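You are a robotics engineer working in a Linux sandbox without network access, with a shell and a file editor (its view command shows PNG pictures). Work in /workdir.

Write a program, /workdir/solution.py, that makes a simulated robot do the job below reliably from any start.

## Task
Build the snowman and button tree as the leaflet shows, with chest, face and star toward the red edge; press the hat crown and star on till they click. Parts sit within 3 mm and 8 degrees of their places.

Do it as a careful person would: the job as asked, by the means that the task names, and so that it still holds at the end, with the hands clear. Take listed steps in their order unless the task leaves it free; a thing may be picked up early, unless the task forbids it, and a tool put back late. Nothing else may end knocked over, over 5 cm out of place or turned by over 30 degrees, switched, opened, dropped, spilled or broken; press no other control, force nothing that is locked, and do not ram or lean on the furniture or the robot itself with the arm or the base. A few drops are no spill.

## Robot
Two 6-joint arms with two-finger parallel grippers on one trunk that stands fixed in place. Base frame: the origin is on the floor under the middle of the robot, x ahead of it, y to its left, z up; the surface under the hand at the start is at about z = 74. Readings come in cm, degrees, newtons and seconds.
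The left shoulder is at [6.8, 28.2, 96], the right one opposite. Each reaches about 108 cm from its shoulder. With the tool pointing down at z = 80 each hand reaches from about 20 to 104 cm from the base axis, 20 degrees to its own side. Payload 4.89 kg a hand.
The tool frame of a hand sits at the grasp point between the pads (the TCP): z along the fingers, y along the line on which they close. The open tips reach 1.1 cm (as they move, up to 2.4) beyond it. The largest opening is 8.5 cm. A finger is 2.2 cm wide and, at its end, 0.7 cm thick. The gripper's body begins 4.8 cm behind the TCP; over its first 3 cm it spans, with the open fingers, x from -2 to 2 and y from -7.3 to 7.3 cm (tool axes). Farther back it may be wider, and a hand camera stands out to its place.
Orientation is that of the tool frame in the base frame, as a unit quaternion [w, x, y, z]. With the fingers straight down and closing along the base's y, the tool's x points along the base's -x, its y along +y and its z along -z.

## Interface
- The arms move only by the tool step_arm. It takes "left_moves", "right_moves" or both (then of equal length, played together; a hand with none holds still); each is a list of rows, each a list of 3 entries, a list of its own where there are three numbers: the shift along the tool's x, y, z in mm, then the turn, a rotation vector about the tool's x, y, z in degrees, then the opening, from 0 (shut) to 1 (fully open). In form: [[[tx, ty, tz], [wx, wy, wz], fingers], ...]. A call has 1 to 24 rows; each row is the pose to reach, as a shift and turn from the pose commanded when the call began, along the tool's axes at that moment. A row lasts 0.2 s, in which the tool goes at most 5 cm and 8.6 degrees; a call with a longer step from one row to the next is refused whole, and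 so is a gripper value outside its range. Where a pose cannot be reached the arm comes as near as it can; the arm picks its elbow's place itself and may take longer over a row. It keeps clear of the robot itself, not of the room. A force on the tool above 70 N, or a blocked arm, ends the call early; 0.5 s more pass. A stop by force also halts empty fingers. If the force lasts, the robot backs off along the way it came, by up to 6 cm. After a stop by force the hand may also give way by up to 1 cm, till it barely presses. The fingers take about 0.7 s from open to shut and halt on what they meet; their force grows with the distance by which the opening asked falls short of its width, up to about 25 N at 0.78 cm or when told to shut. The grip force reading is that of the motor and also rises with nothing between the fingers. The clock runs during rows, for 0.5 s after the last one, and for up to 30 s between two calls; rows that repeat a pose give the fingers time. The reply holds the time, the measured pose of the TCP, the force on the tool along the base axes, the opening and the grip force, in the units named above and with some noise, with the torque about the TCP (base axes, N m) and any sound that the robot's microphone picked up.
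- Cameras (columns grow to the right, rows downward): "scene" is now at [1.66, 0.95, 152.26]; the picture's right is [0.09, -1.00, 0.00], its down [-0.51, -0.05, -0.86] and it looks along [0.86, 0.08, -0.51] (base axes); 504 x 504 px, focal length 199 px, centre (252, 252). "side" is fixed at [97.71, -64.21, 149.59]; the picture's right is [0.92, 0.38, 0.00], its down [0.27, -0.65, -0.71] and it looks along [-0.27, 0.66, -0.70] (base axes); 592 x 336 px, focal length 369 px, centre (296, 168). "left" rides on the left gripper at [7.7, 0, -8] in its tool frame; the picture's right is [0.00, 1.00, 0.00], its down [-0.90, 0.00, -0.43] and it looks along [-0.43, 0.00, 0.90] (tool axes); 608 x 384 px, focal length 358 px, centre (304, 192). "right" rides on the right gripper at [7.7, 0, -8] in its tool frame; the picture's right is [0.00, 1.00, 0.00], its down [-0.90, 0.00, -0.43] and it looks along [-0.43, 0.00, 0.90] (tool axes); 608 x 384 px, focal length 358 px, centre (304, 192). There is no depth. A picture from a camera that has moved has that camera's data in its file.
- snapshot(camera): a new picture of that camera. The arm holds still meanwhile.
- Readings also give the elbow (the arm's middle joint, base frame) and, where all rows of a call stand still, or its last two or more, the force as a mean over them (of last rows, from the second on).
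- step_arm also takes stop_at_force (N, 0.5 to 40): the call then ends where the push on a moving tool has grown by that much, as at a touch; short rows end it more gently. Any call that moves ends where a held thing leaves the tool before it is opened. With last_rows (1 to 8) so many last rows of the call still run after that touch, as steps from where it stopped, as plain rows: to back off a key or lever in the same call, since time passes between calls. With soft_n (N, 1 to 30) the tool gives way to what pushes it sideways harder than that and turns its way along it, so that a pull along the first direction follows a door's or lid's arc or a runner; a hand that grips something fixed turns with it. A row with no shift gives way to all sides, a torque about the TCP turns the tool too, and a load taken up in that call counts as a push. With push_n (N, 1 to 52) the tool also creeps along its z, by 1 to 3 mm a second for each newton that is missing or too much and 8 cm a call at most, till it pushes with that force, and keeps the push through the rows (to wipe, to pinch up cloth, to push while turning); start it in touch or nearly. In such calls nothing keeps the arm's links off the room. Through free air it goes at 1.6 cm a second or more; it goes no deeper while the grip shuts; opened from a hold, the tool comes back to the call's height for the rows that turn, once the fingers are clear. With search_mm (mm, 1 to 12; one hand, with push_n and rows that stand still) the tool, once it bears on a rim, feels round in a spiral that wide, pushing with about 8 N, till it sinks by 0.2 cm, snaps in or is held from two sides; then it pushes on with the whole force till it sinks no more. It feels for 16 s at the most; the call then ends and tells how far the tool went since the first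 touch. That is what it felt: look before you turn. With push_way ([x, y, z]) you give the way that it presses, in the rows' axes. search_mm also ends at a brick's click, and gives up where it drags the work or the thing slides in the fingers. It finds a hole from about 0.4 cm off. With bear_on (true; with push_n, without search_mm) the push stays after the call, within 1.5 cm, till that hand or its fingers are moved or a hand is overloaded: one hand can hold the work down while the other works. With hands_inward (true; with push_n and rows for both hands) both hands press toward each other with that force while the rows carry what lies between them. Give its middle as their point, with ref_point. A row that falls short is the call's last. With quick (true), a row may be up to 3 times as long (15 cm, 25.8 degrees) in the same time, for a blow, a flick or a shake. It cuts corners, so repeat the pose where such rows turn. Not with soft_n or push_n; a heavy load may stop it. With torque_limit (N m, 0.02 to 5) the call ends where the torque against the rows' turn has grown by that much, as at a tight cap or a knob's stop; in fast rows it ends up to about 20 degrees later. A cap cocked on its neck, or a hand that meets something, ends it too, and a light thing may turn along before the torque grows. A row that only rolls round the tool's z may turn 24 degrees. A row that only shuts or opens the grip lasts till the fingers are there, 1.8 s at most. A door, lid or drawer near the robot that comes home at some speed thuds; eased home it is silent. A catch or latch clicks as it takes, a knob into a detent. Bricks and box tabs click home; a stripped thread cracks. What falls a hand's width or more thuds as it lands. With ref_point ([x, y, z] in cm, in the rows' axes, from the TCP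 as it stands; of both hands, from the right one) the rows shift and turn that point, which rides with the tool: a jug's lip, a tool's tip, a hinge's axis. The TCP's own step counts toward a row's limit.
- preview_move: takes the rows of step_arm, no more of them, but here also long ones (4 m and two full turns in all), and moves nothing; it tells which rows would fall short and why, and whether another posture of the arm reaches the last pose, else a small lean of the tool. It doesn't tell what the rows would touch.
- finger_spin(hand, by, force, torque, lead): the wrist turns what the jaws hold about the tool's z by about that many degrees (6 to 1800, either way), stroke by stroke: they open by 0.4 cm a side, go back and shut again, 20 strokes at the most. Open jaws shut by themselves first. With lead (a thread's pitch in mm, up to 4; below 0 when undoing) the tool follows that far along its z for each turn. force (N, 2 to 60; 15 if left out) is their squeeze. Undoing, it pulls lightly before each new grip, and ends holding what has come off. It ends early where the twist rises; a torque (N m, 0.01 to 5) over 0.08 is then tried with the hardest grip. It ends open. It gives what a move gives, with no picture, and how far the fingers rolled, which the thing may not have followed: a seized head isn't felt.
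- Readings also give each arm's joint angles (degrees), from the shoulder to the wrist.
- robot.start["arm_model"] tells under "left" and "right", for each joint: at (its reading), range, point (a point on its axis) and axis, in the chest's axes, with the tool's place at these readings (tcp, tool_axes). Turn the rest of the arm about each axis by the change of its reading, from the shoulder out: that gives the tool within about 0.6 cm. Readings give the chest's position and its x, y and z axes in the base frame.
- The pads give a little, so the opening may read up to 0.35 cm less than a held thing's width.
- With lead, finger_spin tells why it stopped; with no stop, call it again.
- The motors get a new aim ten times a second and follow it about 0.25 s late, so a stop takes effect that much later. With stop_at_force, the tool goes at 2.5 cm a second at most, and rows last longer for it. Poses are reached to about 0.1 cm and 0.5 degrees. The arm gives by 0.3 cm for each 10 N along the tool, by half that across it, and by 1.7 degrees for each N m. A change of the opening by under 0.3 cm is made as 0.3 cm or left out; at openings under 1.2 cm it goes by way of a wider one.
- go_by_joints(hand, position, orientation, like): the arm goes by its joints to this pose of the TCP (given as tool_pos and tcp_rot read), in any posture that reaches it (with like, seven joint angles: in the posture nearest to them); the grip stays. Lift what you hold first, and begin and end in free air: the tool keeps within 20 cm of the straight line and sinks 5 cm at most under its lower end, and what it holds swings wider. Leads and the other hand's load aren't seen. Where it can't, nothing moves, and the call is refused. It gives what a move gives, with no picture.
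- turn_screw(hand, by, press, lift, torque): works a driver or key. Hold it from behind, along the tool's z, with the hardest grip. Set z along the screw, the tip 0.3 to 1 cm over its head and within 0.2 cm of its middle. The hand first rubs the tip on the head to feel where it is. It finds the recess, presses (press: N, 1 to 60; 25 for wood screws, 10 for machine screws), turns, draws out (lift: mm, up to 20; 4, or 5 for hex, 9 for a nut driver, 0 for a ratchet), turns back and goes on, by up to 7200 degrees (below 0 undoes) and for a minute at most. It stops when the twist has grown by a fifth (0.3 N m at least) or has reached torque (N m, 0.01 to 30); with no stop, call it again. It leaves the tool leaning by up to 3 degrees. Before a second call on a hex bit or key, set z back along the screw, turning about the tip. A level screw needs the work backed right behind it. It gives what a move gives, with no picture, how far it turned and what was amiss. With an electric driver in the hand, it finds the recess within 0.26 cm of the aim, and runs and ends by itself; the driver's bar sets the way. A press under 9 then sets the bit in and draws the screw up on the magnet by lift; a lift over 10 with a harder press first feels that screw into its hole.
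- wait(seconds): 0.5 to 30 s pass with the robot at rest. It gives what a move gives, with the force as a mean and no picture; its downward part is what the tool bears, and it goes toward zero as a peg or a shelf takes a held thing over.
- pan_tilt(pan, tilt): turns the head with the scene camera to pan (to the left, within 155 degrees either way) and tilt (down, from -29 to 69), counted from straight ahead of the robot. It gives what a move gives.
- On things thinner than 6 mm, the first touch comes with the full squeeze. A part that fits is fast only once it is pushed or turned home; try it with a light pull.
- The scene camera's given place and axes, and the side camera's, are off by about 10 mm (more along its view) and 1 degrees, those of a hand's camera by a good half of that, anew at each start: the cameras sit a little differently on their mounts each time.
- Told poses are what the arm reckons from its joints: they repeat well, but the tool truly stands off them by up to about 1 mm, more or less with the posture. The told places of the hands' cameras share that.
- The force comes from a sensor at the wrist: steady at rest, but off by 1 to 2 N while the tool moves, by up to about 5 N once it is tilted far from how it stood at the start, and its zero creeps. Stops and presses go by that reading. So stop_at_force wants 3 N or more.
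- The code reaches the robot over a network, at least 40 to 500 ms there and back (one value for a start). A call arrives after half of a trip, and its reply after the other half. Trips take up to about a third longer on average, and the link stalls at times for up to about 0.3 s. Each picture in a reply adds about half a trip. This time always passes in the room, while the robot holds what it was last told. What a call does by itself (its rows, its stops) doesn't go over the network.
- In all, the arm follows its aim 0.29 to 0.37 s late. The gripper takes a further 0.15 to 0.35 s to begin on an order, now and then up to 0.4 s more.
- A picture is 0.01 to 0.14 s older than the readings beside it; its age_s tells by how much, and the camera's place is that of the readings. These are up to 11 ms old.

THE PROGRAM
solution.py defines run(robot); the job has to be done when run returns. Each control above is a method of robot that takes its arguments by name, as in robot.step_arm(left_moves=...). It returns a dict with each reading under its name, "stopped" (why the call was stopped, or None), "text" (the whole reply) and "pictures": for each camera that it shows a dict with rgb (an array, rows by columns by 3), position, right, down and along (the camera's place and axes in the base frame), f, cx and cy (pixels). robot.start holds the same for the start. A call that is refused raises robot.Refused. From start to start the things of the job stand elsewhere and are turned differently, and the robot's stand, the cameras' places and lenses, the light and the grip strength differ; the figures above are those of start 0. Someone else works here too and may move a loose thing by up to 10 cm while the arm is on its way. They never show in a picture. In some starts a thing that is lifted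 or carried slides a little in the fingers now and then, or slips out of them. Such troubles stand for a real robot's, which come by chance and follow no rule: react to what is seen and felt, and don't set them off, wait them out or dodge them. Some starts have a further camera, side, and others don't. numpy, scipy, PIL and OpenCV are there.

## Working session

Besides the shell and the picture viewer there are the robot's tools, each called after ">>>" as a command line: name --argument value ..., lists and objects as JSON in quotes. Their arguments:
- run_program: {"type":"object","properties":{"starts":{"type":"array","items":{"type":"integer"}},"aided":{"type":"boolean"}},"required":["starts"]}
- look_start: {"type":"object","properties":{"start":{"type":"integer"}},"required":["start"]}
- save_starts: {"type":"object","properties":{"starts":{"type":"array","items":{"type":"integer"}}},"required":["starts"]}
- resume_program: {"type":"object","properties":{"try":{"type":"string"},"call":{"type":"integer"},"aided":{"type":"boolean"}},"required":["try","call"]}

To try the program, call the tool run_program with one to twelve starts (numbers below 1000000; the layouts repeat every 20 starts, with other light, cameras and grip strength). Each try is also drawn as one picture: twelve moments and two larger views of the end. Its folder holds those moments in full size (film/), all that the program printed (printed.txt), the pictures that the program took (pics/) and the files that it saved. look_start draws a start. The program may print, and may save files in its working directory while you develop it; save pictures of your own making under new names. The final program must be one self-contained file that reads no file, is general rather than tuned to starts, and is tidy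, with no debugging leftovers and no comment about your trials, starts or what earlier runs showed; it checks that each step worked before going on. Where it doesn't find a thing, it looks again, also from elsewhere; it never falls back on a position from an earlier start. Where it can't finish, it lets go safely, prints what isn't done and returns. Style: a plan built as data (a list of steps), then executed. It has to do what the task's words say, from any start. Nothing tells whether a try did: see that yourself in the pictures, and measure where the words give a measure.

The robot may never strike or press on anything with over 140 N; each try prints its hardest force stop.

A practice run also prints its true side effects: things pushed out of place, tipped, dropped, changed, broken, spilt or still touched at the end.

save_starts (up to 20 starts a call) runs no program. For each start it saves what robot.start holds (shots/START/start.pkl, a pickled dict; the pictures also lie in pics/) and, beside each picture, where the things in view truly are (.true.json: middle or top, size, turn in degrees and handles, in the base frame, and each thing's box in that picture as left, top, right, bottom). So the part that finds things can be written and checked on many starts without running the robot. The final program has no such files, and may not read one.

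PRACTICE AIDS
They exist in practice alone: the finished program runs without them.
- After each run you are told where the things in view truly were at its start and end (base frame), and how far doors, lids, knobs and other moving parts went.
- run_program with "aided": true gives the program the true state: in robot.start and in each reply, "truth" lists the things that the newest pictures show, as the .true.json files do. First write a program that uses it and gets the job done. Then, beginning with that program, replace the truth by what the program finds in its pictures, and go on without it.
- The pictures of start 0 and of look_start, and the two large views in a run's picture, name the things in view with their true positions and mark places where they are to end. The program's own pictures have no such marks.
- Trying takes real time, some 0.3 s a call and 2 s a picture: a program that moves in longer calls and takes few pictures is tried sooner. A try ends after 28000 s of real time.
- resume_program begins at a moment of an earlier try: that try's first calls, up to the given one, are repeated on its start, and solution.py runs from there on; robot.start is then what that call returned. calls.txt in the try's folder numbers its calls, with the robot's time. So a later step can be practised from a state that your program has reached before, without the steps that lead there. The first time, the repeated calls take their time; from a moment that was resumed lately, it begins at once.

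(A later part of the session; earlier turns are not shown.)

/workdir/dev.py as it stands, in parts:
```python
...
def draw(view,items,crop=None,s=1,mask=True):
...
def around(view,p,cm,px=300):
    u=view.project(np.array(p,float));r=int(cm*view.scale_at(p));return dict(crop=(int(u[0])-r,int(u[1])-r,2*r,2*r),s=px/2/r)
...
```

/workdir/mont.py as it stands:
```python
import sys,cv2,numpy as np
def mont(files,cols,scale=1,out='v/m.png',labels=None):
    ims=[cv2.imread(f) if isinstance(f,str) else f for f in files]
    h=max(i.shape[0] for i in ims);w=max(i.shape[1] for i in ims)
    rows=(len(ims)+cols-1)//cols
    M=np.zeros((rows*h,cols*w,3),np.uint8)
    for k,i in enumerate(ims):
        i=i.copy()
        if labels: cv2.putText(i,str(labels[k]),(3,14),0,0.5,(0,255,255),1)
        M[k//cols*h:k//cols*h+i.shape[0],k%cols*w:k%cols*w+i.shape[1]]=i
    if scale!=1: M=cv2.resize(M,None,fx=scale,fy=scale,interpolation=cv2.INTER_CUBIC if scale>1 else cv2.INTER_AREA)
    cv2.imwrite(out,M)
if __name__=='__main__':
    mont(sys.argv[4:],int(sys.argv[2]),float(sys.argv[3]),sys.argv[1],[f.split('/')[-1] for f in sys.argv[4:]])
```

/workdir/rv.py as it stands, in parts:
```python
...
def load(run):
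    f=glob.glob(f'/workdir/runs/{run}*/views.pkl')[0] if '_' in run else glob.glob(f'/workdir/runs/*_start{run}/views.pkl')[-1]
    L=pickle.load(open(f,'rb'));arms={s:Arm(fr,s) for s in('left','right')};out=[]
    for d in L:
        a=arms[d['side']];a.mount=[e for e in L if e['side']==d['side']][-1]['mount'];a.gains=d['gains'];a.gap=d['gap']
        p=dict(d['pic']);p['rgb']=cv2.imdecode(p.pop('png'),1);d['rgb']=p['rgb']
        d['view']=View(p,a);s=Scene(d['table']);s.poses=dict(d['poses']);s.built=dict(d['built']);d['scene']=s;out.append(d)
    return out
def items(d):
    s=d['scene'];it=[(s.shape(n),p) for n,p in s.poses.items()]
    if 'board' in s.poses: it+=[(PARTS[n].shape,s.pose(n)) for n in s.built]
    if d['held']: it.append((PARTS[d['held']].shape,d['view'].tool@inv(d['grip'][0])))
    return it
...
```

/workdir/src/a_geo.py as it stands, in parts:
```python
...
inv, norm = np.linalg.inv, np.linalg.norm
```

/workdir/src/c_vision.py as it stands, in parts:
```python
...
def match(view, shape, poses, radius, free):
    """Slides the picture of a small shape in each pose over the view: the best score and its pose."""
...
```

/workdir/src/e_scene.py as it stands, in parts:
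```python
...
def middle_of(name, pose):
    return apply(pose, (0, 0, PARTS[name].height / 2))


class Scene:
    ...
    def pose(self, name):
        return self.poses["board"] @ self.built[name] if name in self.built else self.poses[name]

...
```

```bash
cd /workdir && cat src/f_plan.py dbg.py lg.py st.py rv.py ed.py
```

```text
# ---------------------------------------------------------------- planning

TRAVEL_LEVEL = 23.0
LINK_RADIUS = 6.5
LINK_SKIN = LINK_RADIUS * np.array([(0, 0, -1)] + [(r * np.cos(a), r * np.sin(a), z) for r, z in ((1, 0), (0.7, -0.7))
                                           for a in np.arange(8) * np.pi / 4])
Pick = namedtuple("Pick", "cost arm grip opening tool")
Place = namedtuple("Place", "cost part tool short")


def parking(arm):
    return shift(32, -32 * arm.sign, arm.base[2] + 12) @ facing(0, 0)


def raised(pose, level):
    return shift(z=np.maximum(level - pose[..., 2, 3], 0)) @ pose


def height_under(heights, points):
    column, row = np.clip((points[:, :2] - MAP_CORNER) / CELL + 0.5, 0, np.subtract(MAP_SIZE, 1)).astype(int).T
    return heights[row, column]


def room(arm, heights, tool, gap, load=np.zeros((0, 3))):
    """How far a hand at this pose could sink before it, its arm or its load touches something."""
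    joints = arm.joints(tool)
    if np.isnan(joints).any():
        return -np.inf
    elbow, first, second, _ = (link[:3, 3] for link in arm.links(joints))
    centres = [first + (elbow - first) * part for part in (0, 0.2, 0.4)]
    centres += [second + (first - second) * part for part in (0, 0.5)] + [second + 6 * tool[:3, 2]]
    points = np.vstack([apply(tool, hand_points(round(gap, 1))), apply(tool, load), *(c + LINK_SKIN for c in centres)])
    idle = parking(arm)[:3, 3] * [1, -1, 1] - [2, 0, 7]
    if np.any((norm(points[:, :2] - idle[:2], axis=1) < 13) & (points[:, 2] > idle[2])):
        return -np.inf
    return (points[:, 2] - height_under(heights, points)).min()


def effort(arm, tools, level, start):
    """The cost of going from one tool pose to others, by way of the travel level."""
    turning = np.nan_to_num(abs(arm.joints(tools) - arm.joints(start)), nan=90).max(-1) / 200
    across = np.maximum(tools[..., 1, 3] * arm.sign - 10, 0) / 15
    return arm.strain(tools) + arm.strain(raised(tools, level)) + turning + across


def plan_picks(scene, arms, name, pose, spoilt=()):
    """The ways to take a part lying at this pose; grips that are tight, high or near spoilt ones cost more."""
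    grips, level = PARTS[name].grips, scene.table + TRAVEL_LEVEL
    tools = pose @ np.array([grip.tool for grip in grips])
    heights = np.concatenate([apply(pose, piece.points)[:, 2] for piece in PARTS[name].shape])
    highest_hold = heights.min() + 0.45 * np.ptp(heights)
    wide, tight = scene.terrain(0.5, name), scene.terrain(0, name)
    picks = []
    for arm in arms:
        for grip, tool, cost in zip(grips, tools, effort(arm, tools, level, arm.aim)):
            if not np.isfinite(cost) or abs(tool[2, 1]) > 0.15 or tool[2, 2] > -0.45:
                continue
            tool = level_jaws(tool, middle_of(name, pose))
            cost += grip.cost + sum(2 for other in spoilt if apart(other, tool)[1] < 25)
            spare_height = highest_hold - apply(tool, hand_points(round(grip.width, 1)))[:, 2].min()
            ways = []
            for terrain, spare, extra in ((wide, 1.6, 0), (tight, 1.6, 0.8), (tight, 0.8, 1.5)):
                lift = max(0.1 - min(room(arm, terrain, tool, gap) for gap in (grip.width + spare, grip.width)), 0)
                if lift <= max(spare_height, 0):
                    higher = grip._replace(tool=inv(pose) @ shift(z=lift) @ pose @ grip.tool)
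                    ways.append(Pick(cost + extra + 5 * lift, arm, higher, grip.width + spare, shift(z=lift) @ tool))
                if lift == 0:
                    break
            picks += sorted(ways, key=lambda pick: pick.cost)[:1]
    return sorted(picks, key=lambda pick: pick.cost)


def firm(picks):
    return [pick for pick in picks if pick.grip.firm]


def level_jaws(tool, pivot):
    """The tool turned about the pivot until its jaws close horizontally."""
    axis = np.cross(tool[:3, 1], (0, 0, 1))
    angle = -np.degrees(np.arcsin(tool[2, 1]))
    return shift(*pivot) @ nudge(np.r_[0, 0, 0, axis / norm(axis) * angle]) @ shift(*-pivot) @ tool


def plan_place(scene, heights, arm, start, grip, goals, may_fall):
    """The cheapest way to bring a gripped part to one of its goal poses, or None.

    A part on a rod may be let go short of its place, where the hand can follow no deeper.
    """
    tools, best = goals @ grip.tool, None
    costs = effort(arm, tools, scene.table + TRAVEL_LEVEL, start) + np.where(tools[:, 2, 2] < -0.4, 0, np.inf)
    for k in np.argsort(costs):
        if not np.isfinite(costs[k]) or best and costs[k] > best.cost - 0.5 * best.short:
            break
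        short = max(0.05 - min(room(arm, heights, tools[k], grip.width + spare) for spare in (0, 1.2)), 0)
        if short <= may_fall and (best is None or costs[k] + 0.5 * short < best.cost):
            best = Place(costs[k] + 0.5 * short, goals[k], shift(z=short) @ tools[k], short)
    return best


def plan_transfer(scene, name, picks, goals, may_fall):
    """The cheapest pick from which the part can be placed, or None."""
    heights, best = scene.terrain(0, name), None
    for pick in picks:
        if best and pick.cost > best[0]:
            break
        place = plan_place(scene, heights, pick.arm, pick.tool, pick.grip, goals, may_fall)
        if place and (best is None or pick.cost + place.cost < best[0]):
            best = (pick.cost + place.cost, pick)


def free_spots(scene, name, near):
    """Clear, level places on the trays and the table to put a part down, the handiest first."""
    heights = scene.terrain(0.3, name)
    around = np.vstack([lathe([(r, 0) for r in np.arange(0, 4.6, 0.5)], 24)])
    seen = [scene.poses[other][:2, 3] for other in ("blue tray", "tan tray", "board") if other in scene.poses]
    low, high = np.min(seen, 0) - 9, np.max(seen, 0) + 9
    spots = [np.array([x, y, 0]) for x in np.arange(low[0], high[0], 1.5) for y in np.arange(low[1], high[1], 1.5)]
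    rated = []
    for spot in spots:
        spot[2] = scene.ground(spot)
        if spot[2] < scene.table + 1 and np.all(abs(height_under(heights, around + spot) - spot[2]) < 0.1):
            cluttered = np.mean(height_under(heights, 2.5 * around + spot) > spot[2] + 1)
            on_table = spot[2] == scene.table
            rated.append((abs(spot[0] - 58) / 20 + norm(spot[:2] - near[:2]) / 40 + 8 * cluttered + on_table, spot))
    chosen = []
    for _, spot in sorted(rated, key=lambda item: item[0]):
        if len(chosen) < 3 and all(norm(spot - other) > 7 for other in chosen):
            chosen.append(spot)
    return chosen


def aside(scene, name, pose):
    """Resting poses on free spots for a part that stands or lies as in this pose."""
    rest = min(PARTS[name].rests, key=lambda rest: abs(tilt_of(rest) - tilt_of(pose)))
    return np.array([shift(*spot) @ turn(Z, yaw) @ rest
                     for spot in free_spots(scene, name, pose[:3, 3]) for yaw in range(0, 360, 30)]).reshape(-1, 4, 4)


def plan_staging(scene, arms, name, picks, goals, may_fall):
    """Where and how to put a part down so that a new grip can place it: a pick and the resting pose."""
    second_best = None
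    for spot in free_spots(scene, name, scene.poses[name][:3, 3]):
        options = []
        for rest, yaw in product(PARTS[name].rests, range(0, 360, 30)):
            stage = shift(*spot) @ turn(Z, yaw) @ rest
            pick = plan_transfer(scene, name, picks[:40], stage[None], 0.3)
            if pick:
                options.append((pick.cost + effort(pick.arm, stage @ pick.grip.tool, spot[2], pick.tool), pick, stage))
        for _, pick, stage in sorted(options, key=lambda option: option[0]):
            second_best = second_best or (pick, stage)
            if plan_transfer(scene, name, firm(plan_picks(scene, arms, name, stage)), goals, may_fall):
                return pick, stage
    return second_best


def plan_view(scene, arm, target, distance, heading, lean, level=0.0, load=np.zeros((0, 3))):
    """A free tool pose from which the camera looks at the target, as near as may be to the one asked for."""
    heights = scene.terrain(1.0)
    farther, turned, leaned = np.array(list(product((0, -4, 5, 11), range(-180, 180, 15), range(-48, 25, 8)))).T
    tools = facing(heading + turned, np.clip(lean + leaned, -20, 45))
    eyes = tools @ CAMERA
    tools[:, :3, 3] = target - (distance + farther)[:, None] * eyes[:, :3, 2] - eyes[:, :3, 3]
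    costs = abs(farther) / 6 + abs(turned) / 90 + abs(leaned) / 25 + 0.5 * arm.strain(tools)
    costs += 0.3 * arm.strain(raised(tools, scene.table + TRAVEL_LEVEL)) + np.where(tools[:, 2, 3] < level, np.inf, 0)
    for k in np.argsort(costs):
        if np.isfinite(costs[k]) and room(arm, heights, tools[k], arm.opening, load) > 1.5:
            return tools[k]
    return None


def plan_path(scene, arm, goal, gap, load):
    """Tool poses to the goal: straight if it is near, else up, across and down. None if there is no way."""
    distance, angle = apart(arm.aim, goal)
    if distance < 9 and angle < 30:
        heights, path = scene.terrain(0.3), arm.line(arm.aim, goal, 2.0)
        if all(room(arm, heights, pose, gap, load) > 0.5 for pose in path):
            return path + [goal]
    heights = scene.terrain(1.5)
    for rise in (0, 4, 8, 14):
        ends = []
        for pose in (arm.aim, goal):
            higher = raised(pose, scene.table + TRAVEL_LEVEL + rise - np.arange(40))
            ends.append(next((up for up, cost in zip(higher, arm.strain(higher)) if np.isfinite(cost)), pose))
        if np.isnan(arm.joints(np.array(ends))).any():
            continue
        swing = arm.swing(*ends)
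        least = min(1.0, *(room(arm, heights, end, gap, load) for end in ends)) if rise == 14 else 1.0
        if all(room(arm, heights, pose, gap, load) >= least for pose in swing):
            up = arm.line(arm.aim, ends[0]) + [ends[0]] if apart(arm.aim, ends[0])[0] > 0.3 else []
            down = [ends[1]] + arm.line(ends[1], goal) if apart(goal, ends[1])[0] > 0.3 else []
            return up + swing + down + [goal]
    return None

import pickle, time
class _Debug:
    t=0
    def __init__(s): s.log=[]
    def snap(s,tag,view,b):
        s.log.append(dict(tag=tag,pic=s.pic,side=view.arm.side,gap=view.gap,mount=view.arm.mount.copy(),gains=view.arm.gains,poses={k:v.copy() for k,v in b.scene.poses.items()},built=dict(b.scene.built),table=b.scene.table,held=b.held,grip=b.grip and tuple(b.grip),t=s.t,call=s.calls))
DEBUG=_Debug()
class _Robot:
    def __init__(s,r): s._r=r;s.start=r.start;s.Refused=r.Refused;DEBUG.calls=0
    def __getattr__(s,n):
        def f(**k):
            rep=getattr(s._r,n)(**k);DEBUG.calls+=1
            if 't' in rep: DEBUG.t=rep['t']
            if n=='snapshot':
                p=dict(rep['pictures'][k['camera']]);p['png']=cv2.imencode('.png',p.pop('rgb'))[1];DEBUG.pic=p
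            for l in rep['text'].splitlines():
                if l.startswith('heard'): print('   ',l,'t',DEBUG.t,'call',DEBUG.calls)
            return rep
        return f
_run=run
def run(robot):
    import sys,builtins
    f=open('dbg.txt','w');op=builtins.print
    def pr(*a,**k):
        op(*[str(x).replace('np.float64','').replace('array','') for x in a],file=f,flush=True)
        if not str(a[0]).startswith(' ') and (len(a)==1 or not isinstance(a[1],float)): op(*a,f'(t {DEBUG.t} call {DEBUG.calls})')
    globals()['print']=pr
    np.set_printoptions(precision=2,suppress=True,linewidth=200)
    try: _run(_Robot(robot))
    finally: pickle.dump(DEBUG.log,open('views.pkl','wb'))
import sys,glob,re
run=sys.argv[1]
f=glob.glob(f'/workdir/runs/{run}*/dbg.txt')[0] if '_' in run else sorted(glob.glob(f'/workdir/runs/*_start{run}/dbg.txt'))[-1]
want=sys.argv[2].split(',') if len(sys.argv)>2 else None
lim=int(sys.argv[3]) if len(sys.argv)>3 else 1500
secs=[['setup','']]
for l in open(f):
    l=l.rstrip()
    if re.match(r'^[a-z ]+ [0-9.]+$',l): secs.append([l,'']);continue
    name=secs[-1][0].rsplit(' ',1)[0]
    l=re.sub(r'[(),]','',l).replace(name+' ','').replace('track board','tb').replace('heading','h').replace('lean','l')
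    l=re.sub(r'(\.\d\d)\d+',r'\1',l);l=re.sub(r'\.0?(?=[\s\]]|$)','',l);l=re.sub(r'-0(?=[\s\]]|$)','0',l);l=re.sub(r'(?<![\d])0\.','.',l);l=re.sub(r'\s+',' ',l).replace('[ ','[').replace(' ]',']').strip()
    secs[-1][1]+=l+' | '
for n,t in secs:
    if want is None or any(w in n for w in want): print('#',n,t[:lim])
import sys,glob,re
for f in sorted(sum([glob.glob(f'/workdir/runs/{r}*/dbg.txt') for r in sys.argv[1:]],[])):
    part='';o=[]
    for l in open(f):
        if re.match(r'^[a-z ]+ [0-9.]+$',l): part=''.join(w[:3] for w in l.split()[:-1] if w!='button')
        n=[float(x) for x in re.findall(r'-?\d+\.?\d*',l)]
        if l.startswith('   down True') and n[0]>.36: o.append(f'{part}:catch{n[0]:.1f}/{n[1]:.1f}')
        if l.startswith('   down False') and abs(n[2])+abs(n[3])>1.6: o.append(f'{part}:side{n[2]:.1f},{n[3]:.1f}')
        if l.startswith('   verify') and (n[0]<.7 or abs(n[4])>.4): o.append(f'{part}:ver{n[0]}z{n[4]}')
        if l.startswith('   pregrip') and n[0]<.7: o.append(f'{part}:pre{n[0]}')
        if l.startswith('   sight') and n[0]<.75: o.append(f'{part}:sight{n[0]}')
        if l.startswith('   tip') and (n[0]<.75 or abs(n[2])+abs(n[3])>.1): o.append(f'{part}:tip{n[0]}({n[2]},{n[3]})')
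        if l.startswith('   in hand') and (n[0]<.7 or abs(n[2])>.25 or abs(n[12])>.35 or abs(n[14])>5): o.append(f'{part}:hand{n[0]}/{n[8]} x{n[2]} z{n[12]} p{n[14]}')
        if l.startswith('   press'): o.append(f'{part}:press{n[0]:.0f}')
        if l.startswith('   stopped') or l.startswith('   make room'): o.append(part+':'+l.strip()[:70])
        if 'heard' in l and 'snap' not in l: o.append(part+':'+l.strip()[:40])
    print(f.split('/')[-2][4:],' '.join(o))
from dev import *
def load(run):
    f=glob.glob(f'/workdir/runs/{run}*/views.pkl')[0] if '_' in run else glob.glob(f'/workdir/runs/*_start{run}/views.pkl')[-1]
    L=pickle.load(open(f,'rb'));arms={s:Arm(fr,s) for s in('left','right')};out=[]
    for d in L:
        a=arms[d['side']];a.mount=[e for e in L if e['side']==d['side']][-1]['mount'];a.gains=d['gains'];a.gap=d['gap']
        p=dict(d['pic']);p['rgb']=cv2.imdecode(p.pop('png'),1);d['rgb']=p['rgb']
        d['view']=View(p,a);s=Scene(d['table']);s.poses=dict(d['poses']);s.built=dict(d['built']);d['scene']=s;out.append(d)
    return out
def items(d):
    s=d['scene'];it=[(s.shape(n),p) for n,p in s.poses.items()]
    if 'board' in s.poses: it+=[(PARTS[n].shape,s.pose(n)) for n in s.built]
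    if d['held']: it.append((PARTS[d['held']].shape,d['view'].tool@inv(d['grip'][0])))
    return it
if __name__=='__main__':
    L=load(sys.argv[1])
    if len(sys.argv)==2:
        print(' | '.join(f"{k} {d['tag']} c{d['call']}" for k,d in enumerate(L)))
    else:
        ks=eval(sys.argv[2]);raw=len(sys.argv)>3 and 'r' in sys.argv[3]
        mont([L[k]['rgb'][...,::-1] if raw else draw(L[k]['view'],items(L[k])) for k in ks],2 if len(ks)<7 else 3,1 if len(ks)<7 else .75,'v/a.png',[f"{k} {L[k]['tag']}" for k in ks])
def sub(f,a,b):
    p='/workdir/src/'+f;s=open(p).read()
    assert s.count(a)==1,(s.count(a),a)
    open(p,'w').write(s.replace(a,b))
def between(f,start,end,b):
    p='/workdir/src/'+f;s=open(p).read()
    assert s.count(start)==1,(s.count(start),start)
    i=s.index(start);j=s.index(end,i+1) if end else len(s)
    open(p,'w').write(s[:i]+b+s[j:])
```

```bash
cd /workdir && for s in 209 211 214 217; do python lg.py 014_start$s star,crown 2500; done; python rv.py 014_start217 | tr '|' '\n' | grep -n "star\|crown" | tr '\n' ' '
```

```text
# hat crown 361.7 sight .76 [55.96 27.93 74.49] 0 0 [.04 .09 0] | take left cost .1 h -230 l 33 2.6 4.2 | pregrip 1 66 [-.03 .02 -.01] | gap 2.55 [1 -.2 1.2] | in hand .94 51 [.06 -.05 .01 0 0 0] .94 50 [.05 -.05 .09 0 -.74 0] | tb 1 257 [-.01 .03 -.01] | tip .73 11 [.02 -.05] | place h -252 l 33 short 0 cost 0 | down True left .69 of 1.3 [.28 1.49 -.4] lag [-.05 .17] | feel [1.26 -.95 0] | down False left .18 of 1.3 [.73 .6 2.9] lag [-.05 .17] | heard: snap t 388.9 call 208 | press 12 False .07 [.2 3.2 13] | tb .99 266 [-.06 -.01 .32] | verify .85 44 [.02 .03 .2 0 0 0] | 
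# star 634.5 sight .9 [72.17 -29.99 75.3] 81.9 88.5 [-.2 .05 .06] | take right cost 1.6 h -8 l 31 4 5.6 | pregrip .95 103 [.06 .03 .05] | gap 3.99 [.1 1 -1] | put down [58.4 -30 74.5] -30 0 0 | sight .73 [58.8 -29.7 74.49] 152.8 0 [.35 .27 0] | take right cost .1 h -207 l 33 1.1 2.7 | pregrip .87 59 [-.02 0 0] | gap 1.2 [-2.4 .9 .8] | in hand .68 22 [.2 -.01 0 0 0 -.73] 1 18 [.25 0 -.25 0 1.13 .02] | tb .98 109 [-.06 .03 .06] | tip .78 9 [0 -.01] | place h -170 l 33 short 0 cost 0 | down True left .45 of 1.4 [.03 -.41 .5] lag [0 .01] | feel [-.02 -.1 3.1] | down True left .46 of 1.4 [.06 -.21 .9] lag [0 .01] | feel [.24 -.35 3.7] | down False left .44 of 1.4 [-.46 .28 7.1] lag [0 .01] | star: the stuck .4 cm above its place; trying again | in hand .83 18 [.07 0 -.01 0 0 -.91] 1 18 [.07 0 -.25 0 .77 .06] | tb .99 107 [.02 0 -.06] | tip .56 9 [.01 -.01] | place h -169 l 33 short 0 cost 0 | down True left 1.08 of 1.4 [-.11 -.59 0] lag [.05 -.01] | feel [-.47 -.32 .6] | down False left .4 of 1.4 [.32 -.47 6.7] lag [.05 -.01] | star: the stuck .4 cm above its place; trying again | put down [58.4 -25.5 74.5] 150 0 0 | sight .73 [58.48 -25.42 74.49] 153.5 0 [.08 .04 0] | take right cost 2.1 h -206 l 33 1.1 2.7 | pregrip .91 57 [-.02 .01 0] | gap 1.2 [-3 .3 .7] | in hand 1 20 [.14 0 0 0 0 .13] 1 20 [.13 0 0 0 .19 -.35] | tb .99 115 [.03 .01 -.14] | tip .78 9 [.05 -.01] | place h -171 l 33 short 0 cost 0 | down True left .67 of 1.4 [1.14 .83 -1.1] lag [-.01 .03] | feel [3.33 .59 .2] | down False left .23 of 1.4 [.87 .37 3] lag [-.01 .03] | press 12 False .21 [-3.7 .2 11.6] | press 20 False .2 [-4.3 -.6 16.6] | heard: snap t 759.5 call 403 | press 28 False .1 [-4.5 -1.1 19.7] | tb .98 221 [.07 .02 .01] | verify .94 34 [.01 -.01 .04 0 0 -.78] | The snowman and the tree are built |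 
# hat crown 328.6 sight .93 [59.69 29.46 74.44] 0 0 [-.51 -.34 0] | take left cost .1 h -60 l 33 2.6 4.2 | pregrip .91 69 [.04 -.1 0] | gap 2.61 [-1.4 -.8 -.3] | in hand 1 55 [.11 -.01 .02 0 0 0] 1 56 [.06 0 .18 0 .17 0] | tb 1 200 [.07 .04 .06] | tip 1 11 [.05 -.01] | place h -120 l 33 short 0 cost 0 | down False left .2 of 1.3 [.34 -.38 4.9] lag [.07 0] | heard: snap t 352.4 call 179 | press 12 False .1 [-2.9 1.6 10.1] | tb .99 269 [-.14 -.06 -.1] | verify .91 46 [-.03 -.05 .33 0 0 0] | 
# star 597.4 sight .59 [86.24 -32.3 74.94] 118.8 93.5 [-.17 -.13 .03] | sight .72 [86.33 -32.32 75.11] 119.7 94.8 [-.08 -.14 .15] | take right cost 3.9 h -60 l 23 4.96 6.56 | pregrip .69 105 [-.02 .04 -.08] | gap 4.95 [1 -.1 -1.3] | put down [60.5 -34 75.4] 150 95 0 | sight .91 [60.25 -33.66 75.45] 148.6 93.6 [-.24 .28 .12] | take right cost .2 h 59 l 44 4 5.6 | pregrip .95 102 [.03 .01 -.03] | gap 3.99 [2 -.1 .1] | put down [61.8 -31.7 74.4] 180 0 0 | sight .84 [61.88 -31.71 74.43] -1.8 0 [.04 .02 0] | take right cost .9 h -2 l 22 1.1 2.7 | pregrip .83 59 [0 .04 0] | gap 1.19 [1.7 .3 -.7] | in hand 1 18 [-.02 0 -.01 0 0 .08] .99 19 [-.01 .04 -.04 0 .51 .47] | tb .99 92 [.09 .07 -.21] | tip 0 0 [0 0] | place h 20 l 22 short 0 cost .6 | down True left .21 of 1.4 [.03 -.22 .2] lag [-.03 -.02] | press 12 True .21 [2.2 -.1 .3] | heard: snap t 695.2 call 345 | press 20 True .1 [-1.2 0 .2] | tb .93 220 [.35 -.05 .05] | verify .87 40 [.02 .02 .54 0 0 -1.22] | The snowman and the tree are built | 
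# hat crown 345.2 sight .93 [46.35 23.97 74.46] 0 0 [-.04 0 0] | take left cost 0 h -40 l 33 2.6 4.2 | pregrip .76 68 [.01 -.02 0] | gap 2.57 [.1 -.3 -.2] | in hand .88 53 [.03 -.03 .01 0 0 0] .86 53 [0 -.04 .17 0 -.57 0] | tb .99 242 [-.03 .02 0] | tip .93 10 [-.05 -.02] | place h -94 l 33 short 0 cost 0 | down False left .17 of 1.3 [-.5 -1.34 3.4] lag [.02 -.01] | heard: snap t 370.2 call 182 | press 12 False .04 [-2.7 3 12.4] | tb .94 216 [-.02 -.12 -.05] | verify .92 45 [-.01 -.06 .1 0 0 0] | 
# star 624.1 sight .83 [73.1 -30.09 74.98] -28.5 94.2 [-.02 .06 0] | take right cost 1.1 h -118 l 44 4 5.6 | pregrip .85 105 [0 -.04 -.02] | gap 4 [-1.3 1.7 1.2] | put down [58.6 -30 74.5] 60 0 0 | sight .85 [58.64 -30.13 74.46] 56.7 0 [-.01 -.13 0] | take right cost 0 h 57 l 33 1.1 2.7 | pregrip .89 58 [.02 .01 0] | gap 1.19 [.8 -1.3 -1.5] | in hand .86 22 [.04 .01 0 0 0 .09] .84 23 [.06 .01 -.09 0 .46 -.22] | tb .99 143 [.01 0 -.01] | tip 0 0 [0 0] | place h 25 l 33 short 0 cost .4 | down True left .22 of 1.4 [-.01 .67 1.1] lag [-.08 .05] | press 12 True .22 [.5 -1.3 -.4] | heard: snap t 682.2 call 336 | press 20 True .08 [0 -1.4 .4] | tb .98 163 [-.06 -.04 -.62] | verify .97 40 [.02 .02 .1 0 0 1.03] | The snowman and the tree are built | 
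# hat crown 305.0 sight .8 [55.4 31.11 74.44] 0 0 [-.03 -.14 0] | take left cost .1 h -250 l 33 2.6 4.2 | pregrip 1 68 [0 .04 0] | gap 2.6 [-1.1 .7 -2] | in hand 1 52 [0 -.02 .01 0 0 0] 1 52 [-.01 -.03 .08 0 -.91 0] | tb 1 261 [0 -.01 -.02] | tip .91 11 [.01 -.02] | place h 82 l 33 short 0 cost 0 | down False left .21 of 1.3 [-.34 .25 3.7] lag [.04 .01] | heard: snap t 325.7 call 181 | press 12 False .08 [-4 -.5 11.9] | tb .98 269 [0 .04 -.08] | verify .91 45 [.01 .03 .16 0 0 0] | 
# star 563.4 sight .84 [81.82 -27.12 74.93] -4.3 93.3 [-.02 0 .03] | take right cost 2.4 h 86 l 47 4 4.8 | pregrip .88 105 [-.05 .05 .06] | gap 4 [1.4 .2 .5] | put down [59.4 -24.7 75.4] -30 95 0 | sight .89 [59.43 -24.71 75.47] -28.3 94.4 [.06 -.07 .11] | take right cost .3 h -118 l 44 4 5.6 | pregrip .88 115 [-.03 -.05 -.09] | gap 4 [-.9 .5 2.3] | put down [58.1 -25.4 74.4] 60 0 0 | sight .7 [58.09 -25.35 74.44] 59.5 0 [-.03 .07 0] | take right cost .1 h 59 l 33 1.1 2.7 | pregrip .85 61 [.01 .03 0] | gap 1.21 [1.1 -.2 .3] | in hand .52 52 [.21 -.27 0 0 0 -1.88] .58 48 [.19 -.2 -.38 0 .81 -1.88] | tb 1 104 [-.04 -.07 .06] | tip .9 10 [0 -.03] | place h -179 l 33 short 0 cost 0 | down True left .4 of 1.4 [.01 .3 1.1] lag [0 0] | feel [.12 .7 3.5] | down False left .37 of 1.4 [-1.58 .74 5.2] lag [0 0] | star: the stuck .4 cm above its place; trying again | in hand .59 22 [.23 0 0 0 0 .64] .98 27 [.19 .04 -.35 0 1.74 .76] | tb 1 104 [0 -.03 -.04] | tip .8 10 [0 -.02] | place h -179 l 33 short 0 cost 0 | down True left .43 of 1.4 [-.2 -.2 1.8] lag [.05 .03] | feel [-.21 -.4 4] | down True left .45 of 1.4 [0 -.1 1.6] lag [.05 .03] | feel [-.3 .21 4] | down False left .39 of 1.4 [.61 .49 7.2] lag [.05 .03] | star: the stuck .4 cm above its place; trying again | put down [58.1 -17.9 74.4] 150 0 0 |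 sight .84 [58.15 -17.89 74.44] 150.2 0 [.03 .04 0] | take right cost 0 h -210 l 33 1.1 2.7 | pregrip .87 62 [-.05 0 0] | gap 1.21 [.6 -.1 1.5] | in hand .63 27 [.18 .01 0 0 0 -.85] .85 27 [.15 .02 -.3 0 1.33 -.23] | tb 1 103 [-.03 -.01 .13] | tip .8 10 [-.01 -.02] | place h -177 l 33 short 0 cost 0 | down True left .39 of 1.4 [.9 .06 .6] lag [.04 -.09] | feel [1.28 1.85 3.5] | down False left .38 of 1.4 [.74 .87 5.7] lag [.04 -.09] | star: the stuck .4 cm above its place; trying again | in hand .55 26 [0 .02 0 0 0 1.73] .66 47 [-.01 -.23 -.35 0 .02 -1.48] | tb .99 100 [.03 -.05 .18] | tip .9 10 [-.01 -.01] | place h -177 l 33 short 0 cost 0 | down True left .37 of 1.4 [.72 .37 1] lag [.02 .01] | feel [.33 .59 4] | down False left .38 of 1.4 [.52 .48 5.3] lag [.02 .01] | star: the stuck .4 cm above its place; trying again | put down [58.1 -17.9 74.4] 150 0 0 | sight .84 [58.35 -17.85 74.44] 150.8 0 [.22 .08 0] | take right cost 0 h -29 l 33 1.1 2.7 | pregrip .79 62 [.03 -.01 0] | gap 1.21 [.2 .2 .5] | in hand .74 27 [.05 .03 -.01 0 0 .66] .93 28 [.03 .01 -.17 0 .79 .02] | tb 1 105 [-.03 -.04 .17] | tip 1 10 [-.04 -.01] | place h -179 l 33 short 0 cost 0 | down True left .85 of 1.4 
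53: 52 look hat crown c171  54: 53 pregrip hat crown c173  55: 54 hover hat crown c177  56: 55 after hat crown c186  90: 89 look star c313  91: 90 pregrip star c316  92: 91 look star c325  93: 92 pregrip star c327  94: 93 look star c336  95: 94 pregrip star c338  96: 95 hover star c342  97: 96 stuck star c349  98: 97 hover star c352  99: 98 stuck star c362  100: 99 look star c369  101: 100 pregrip star c371  102: 101 hover star c375  103: 102 stuck star c382  104: 103 hover star c385  105: 104 stuck star c392  106: 105 look star c400  107: 106 pregrip star c402  108: 107 hover star c407  109: 108 after star c421 
```

```bash
cd /workdir && ls runs/014_start217 runs/014_start217/film; cat runs/014_start217/printed.txt; cat dev.py | head -60
```

```text
runs/014_start217:
calls.txt
dbg.txt
film
film.png
pics
printed.txt
solution.py
views.pkl

runs/014_start217/film:
00_0s.png
01_35s.png
02_59s.png
03_112s.png
04_140s.png
05_197s.png
06_246s.png
07_343s.png
08_430s.png
09_594s.png
10_695s.png
11_772s.png
star: the star stuck 0.4 cm above its place; trying again (t 656.3 call 350)
star: the star stuck 0.4 cm above its place; trying again (t 672.2 call 363)
star: the star stuck 0.4 cm above its place; trying again (t 703.8 call 383)
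star: the star stuck 0.4 cm above its place; trying again (t 715.8 call 393)
The snowman and the tree are built. (t 766.4 call 421)
import glob,pickle,time,sys
exec(''.join(open(f).read() for f in sorted(glob.glob('/workdir/src/*.py'))))
from mont import mont
DEBUG=None;BOARD=FURNISHINGS["board"].shape
np.set_printoptions(precision=2,suppress=True,linewidth=170)
class FR: pass
fr=FR();fr.start=pickle.load(open('/workdir/shots/0/start.pkl','rb'))
def draw(view,items,crop=None,s=1,mask=True):
    im=np.clip(view.rgb[...,::-1]*125,0,255).astype(np.uint8)
    if mask: im[(cv2.morphologyEx(view.free.astype(np.uint8),cv2.MORPH_GRADIENT,np.ones((2,2),np.uint8))>0)]=(255,0,255)
    x,y,w,h=crop or (0,0,608,384)
    im=cv2.warpAffine(im,np.array([[s,0,-x*s+(s-1)/2],[0,s,-y*s+(s-1)/2]],float),(int(w*s),int(h*s)),flags=cv2.INTER_CUBIC)
    for shape,pose in items:
        for c,p,n in outline(view,shape,pose):
            for u in view.project(apply(pose,p)):
                cv2.circle(im,(int(((u[0]-x+.5)*s-.5)*8),int(((u[1]-y+.5)*s-.5)*8)),6,(0,255,255),-1,cv2.LINE_AA,3)
    return im
def around(view,p,cm,px=300):
    u=view.project(np.array(p,float));r=int(cm*view.scale_at(p));return dict(crop=(int(u[0])-r,int(u[1])-r,2*r,2*r),s=px/2/r)
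def calibrated(f):
    L,T=pickle.load(open(f,'rb'));b=T['snow board'];B=shift(*b['centre'][:2],74)@turn(Z,b['yaw']);out=[]
    for side in('right','left'):
        a=Arm(fr,side);V=[(t,View(p,a)) for t,s,p in L if s==side];P=B
        for k in range(2):
            F=fit([v for t,v in V if t in('survey','board')],BOARD,P,[2,2,.3,0,0,5],reaches=(16,12,8,6,4,3,2) if k==0 else (3,2,2),mount_play=[.7,.7,1.2,.7,.7,.7]);P=F.pose
        for t,v in V: v.uncover()
        print(side,six_of(inv(B)@P)[[0,1,2,5]],six_of(a.mount),round(F.support,2));out+=V
    return out,T
```

```bash
cd /workdir && cat > t20.py <<'E'
from rv import *
L=load('014_start217')
ims=[];lab=[]
for k in (93,94,95,96,97,105,106,107,108,55,54):
    d=L[k];v=d['view'];s=d['scene']
    n='star' if k>60 else 'hat crown'
    p=v.tool@inv(d['grip'][0]) if d['held'] else s.pose(n)
    ims.append(draw(v,items(d),**around(v,middle_of(n,p),4.5,380)));lab.append(f"{k} {d['tag']}")
mont(ims,4,1,'v/a.png',lab)
E
python t20.py
```

```text
(no output)
```

View /workdir/v/a.png

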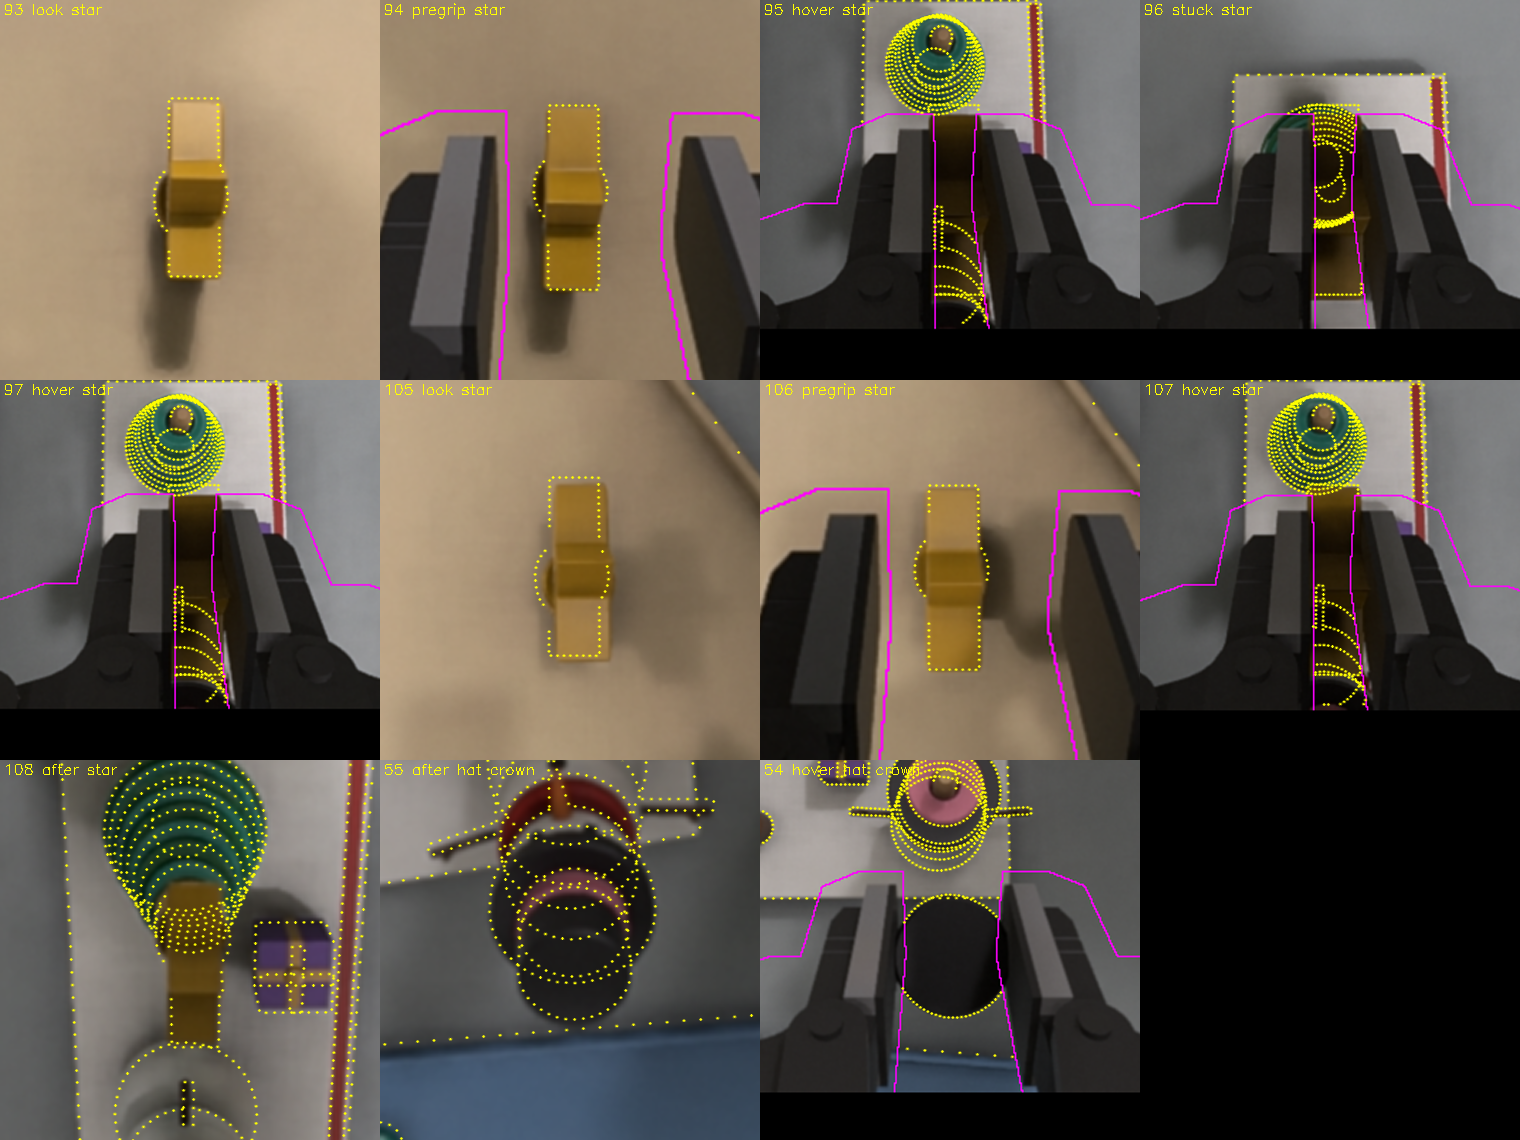

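```bash
cd /workdir && cat > ih.py <<'E'
import sys,glob,re
for f in sorted(sum([glob.glob(f'/workdir/runs/{r}*/dbg.txt') for r in sys.argv[1:]],[])):
    o=[]
    for l in open(f):
        if re.match(r'^[a-z ]+ [0-9.]+$',l): part=''.join(w[:3] for w in l.split()[:-1] if w!='button')
        n=[float(x) for x in re.findall(r'-?\d+\.?\d*',l)]
        if l.startswith('   in hand'): o.append(f'{part}:{n[2]:.2f},{n[12]:.2f},{n[14]:.0f}'.replace('0.','.'))
    print(f.split('/')[-2][4:],' '.join(o))
E
python ih.py 014 013 012; python st.py 014
```

```text
start209 tru:catch11.8/12.4 gif:hand0.61/0.65 x-0.03 z-0.24 p-0.6 gif:hand0.62/0.62 x0.0 z-0.17 p0.3 gif:catch1.3/1.3 gif:side0.6,-1.5 sno:catch13.6/14.1 sno:side-2.4,-1.8 sca:catch6.5/7.1 hatban:pre0.04 hatban:sight0.0 hatban:sight0.0 hatcro:tip0.73(0.02,-0.05) hatcro:catch0.7/1.3 hatcro:press12 widgre:pre0.62 widtea:hand0.62/1.0 x0.11 z0.28 p-0.85 largre:sight0.71 largre:pre0.6 lartea:tip0.7(-0.01,0.01) medgre:pre0.65 medgre:catch5.4/5.8 medgre:side-0.2,2.1 medtea:sight0.72 medtea:tip0.67(0.05,0.0) sta:sight0.73 sta:hand0.68/1.0 x0.2 z-0.25 p1.13 sta:catch0.5/1.4 sta:catch0.5/1.4 sta:tip0.56(0.01,-0.01) sta:catch1.1/1.4 sta:sight0.73 sta:catch0.7/1.4 sta:press12 sta:press20 sta:press28
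start211 gif:hand0.65/0.63 x0.0 z-0.09 p1.08 gif:side0.1,1.6 sno:hand0.64/0.64 x0.09 z-1.1 p1.12 che:hand0.85/0.87 x0.01 z0.19 p6.54 che:tip0.0(0.0,0.0) hatban:side2.0,1.4 hatcro:press12 widtea:tip0.7(0.03,-0.0) lartea:tip0.6(0.02,0.0) medtea:tip0.7(-0.0,0.01) smatea:pre0.65 smatea:side1.4,-0.6 sta:sight0.59 sta:sight0.72 sta:pre0.69 sta:tip0.0(0.0,0.0) sta:press12 sta:press20 sta:ver0.87z0.54
start214 gif:hand0.68/0.75 x0.1 z-0.18 p1.94 gif:hand0.69/0.62 x0.0 z-0.14 p0.9 che:hand0.82/0.85 x-0.03 z0.17 p5.22 hea:side2.1,-1.2 hatcro:side-0.5,-1.3 hatcro:press12 largre:sight0.53 largre:pre0.63 medgre:pre0.65 medtea:pre0.67 medtea:side1.2,-1.8 smatea:pre0.6 sta:tip0.0(0.0,0.0) sta:press12 sta:press20
start217 gif:hand0.65/0.68 x0.04 z0.0 p-1.29 gif:hand0.67/0.66 x-0.0 z0.05 p-1.41 gif:side2.0,-0.1 sno:sight0.68 hatcro:press12 widgre:hand0.67/1.0 x-0.03 z0.23 p-0.65 widtea:pre0.57 largre:side0.7,1.8 medtea:sight0.61 smatea:pre0.66 sta:sight0.7 sta:hand0.52/0.58 x0.21 z-0.38 p0.81 sta:catch0.4/1.4 sta:side-1.6,0.7 sta:hand0.59/0.98 x0.23 z-0.35 p1.74 sta:catch0.4/1.4 sta:catch0.5/1.4 sta:hand0.63/0.85 x0.18 z-0.3 p1.33 sta:catch0.4/1.4 sta:side0.7,0.9 sta:hand0.55/0.66 x0.0 z-0.35 p0.02 sta:catch0.4/1.4 sta:catch0.8/1.4 sta:press12 sta:press20 sta:press28Traceback (most recent call last):
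  File "/workdir/ih.py", line 7, in <module>
    if l.startswith('   in hand'): o.append(f'{part}:{n[2]:.2f},{n[12]:.2f},{n[14]:.0f}'.replace('0.','.'))
                                               ^^^^
NameError: name 'part' is not defined
```

```bash
cd /workdir && python ih.py 014; cat runs/014_start217/calls.txt | sed -n 336,352p | cut -c1-260
```

```text
start209 tru:.16,.14,-0 gif:-.03,-.24,-1 gif:.00,-.17,0 sno:-.11,.05,-0 che:-.06,.08,0 sca:-.08,-.08,-1 hea:-.02,-.12,2 hatbri:-.08,.12,-2 hatban:.10,-.00,0 hatcro:.06,.09,-1 widgre:-.02,.29,-0 widtea:.11,.28,-1 largre:-.01,.29,-0 lartea:.08,.27,-1 medgre:.16,.25,-0 medtea:.04,.22,-0 smagre:-.01,.02,-0 smatea:-.01,.03,1 sta:.20,-.25,1 sta:.07,-.25,1 sta:.14,-.00,0
start211 tru:.11,.06,-1 gif:.05,-.10,1 gif:.00,-.09,1 sno:.09,-1.10,1 che:.01,.19,7 sca:.08,.12,-0 hea:.03,.18,-0 hatbri:.06,.20,0 hatban:.07,.22,1 hatcro:.11,.18,0 widgre:.05,.16,-1 widtea:.04,.21,-1 largre:.08,.21,-0 lartea:.03,.20,-1 medgre:.08,.19,-1 medtea:.05,.20,-1 smagre:.03,.18,0 smatea:.08,.21,1 sta:-.02,-.04,1
start214 tru:.12,.17,-3 gif:.10,-.18,2 gif:.00,-.14,1 sno:-.03,.12,-1 che:-.03,.17,5 sca:.03,.11,0 hea:.07,-.16,2 hatbri:.06,.16,-0 hatban:.03,.12,-0 hatcro:.03,.17,-1 widgre:.04,.22,-0 widtea:.06,.23,-1 largre:.03,.21,-1 lartea:.07,.21,-1 medgre:.07,.24,1 medtea:.13,.24,-0 smagre:.07,.19,1 smatea:.07,.29,0 sta:.04,-.09,0
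start217 tru:.12,.11,-2 gif:.04,.00,-1 gif:-.00,.05,-1 sno:-.02,.11,-1 che:.00,.12,-1 sca:.04,.07,-2 hea:.03,.04,1 hatbri:-.02,.12,-0 hatban:.03,.03,2 hatcro:-.00,.08,-1 widgre:-.03,.23,-1 widtea:-.03,.25,-0 largre:.12,.17,-1 lartea:.05,.23,-0 medgre:.11,.16,-0 medtea:.07,.28,1 smagre:.20,.27,1 smatea:-.01,.03,1 sta:.21,-.38,1 sta:.23,-.35,2 sta:.18,-.30,1 sta:.00,-.35,0 sta:.05,-.17,1
336 633.9 s snapshot
337 635.7 s step_arm
338 635.8 s snapshot
339 639.3 s step_arm
340 640.8 s step_arm
341 645.9 s step_arm
342 645.9 s snapshot
343 647.7 s step_arm
344 649.2 s step_arm
345 651.4 s step_arm
346 652.9 s step_arm
347 653.9 s step_arm
348 655.2 s step_arm
349 655.2 s snapshot
350 656.3 s step_arm
351 657.8 s step_arm
352 657.9 s snapshot
```

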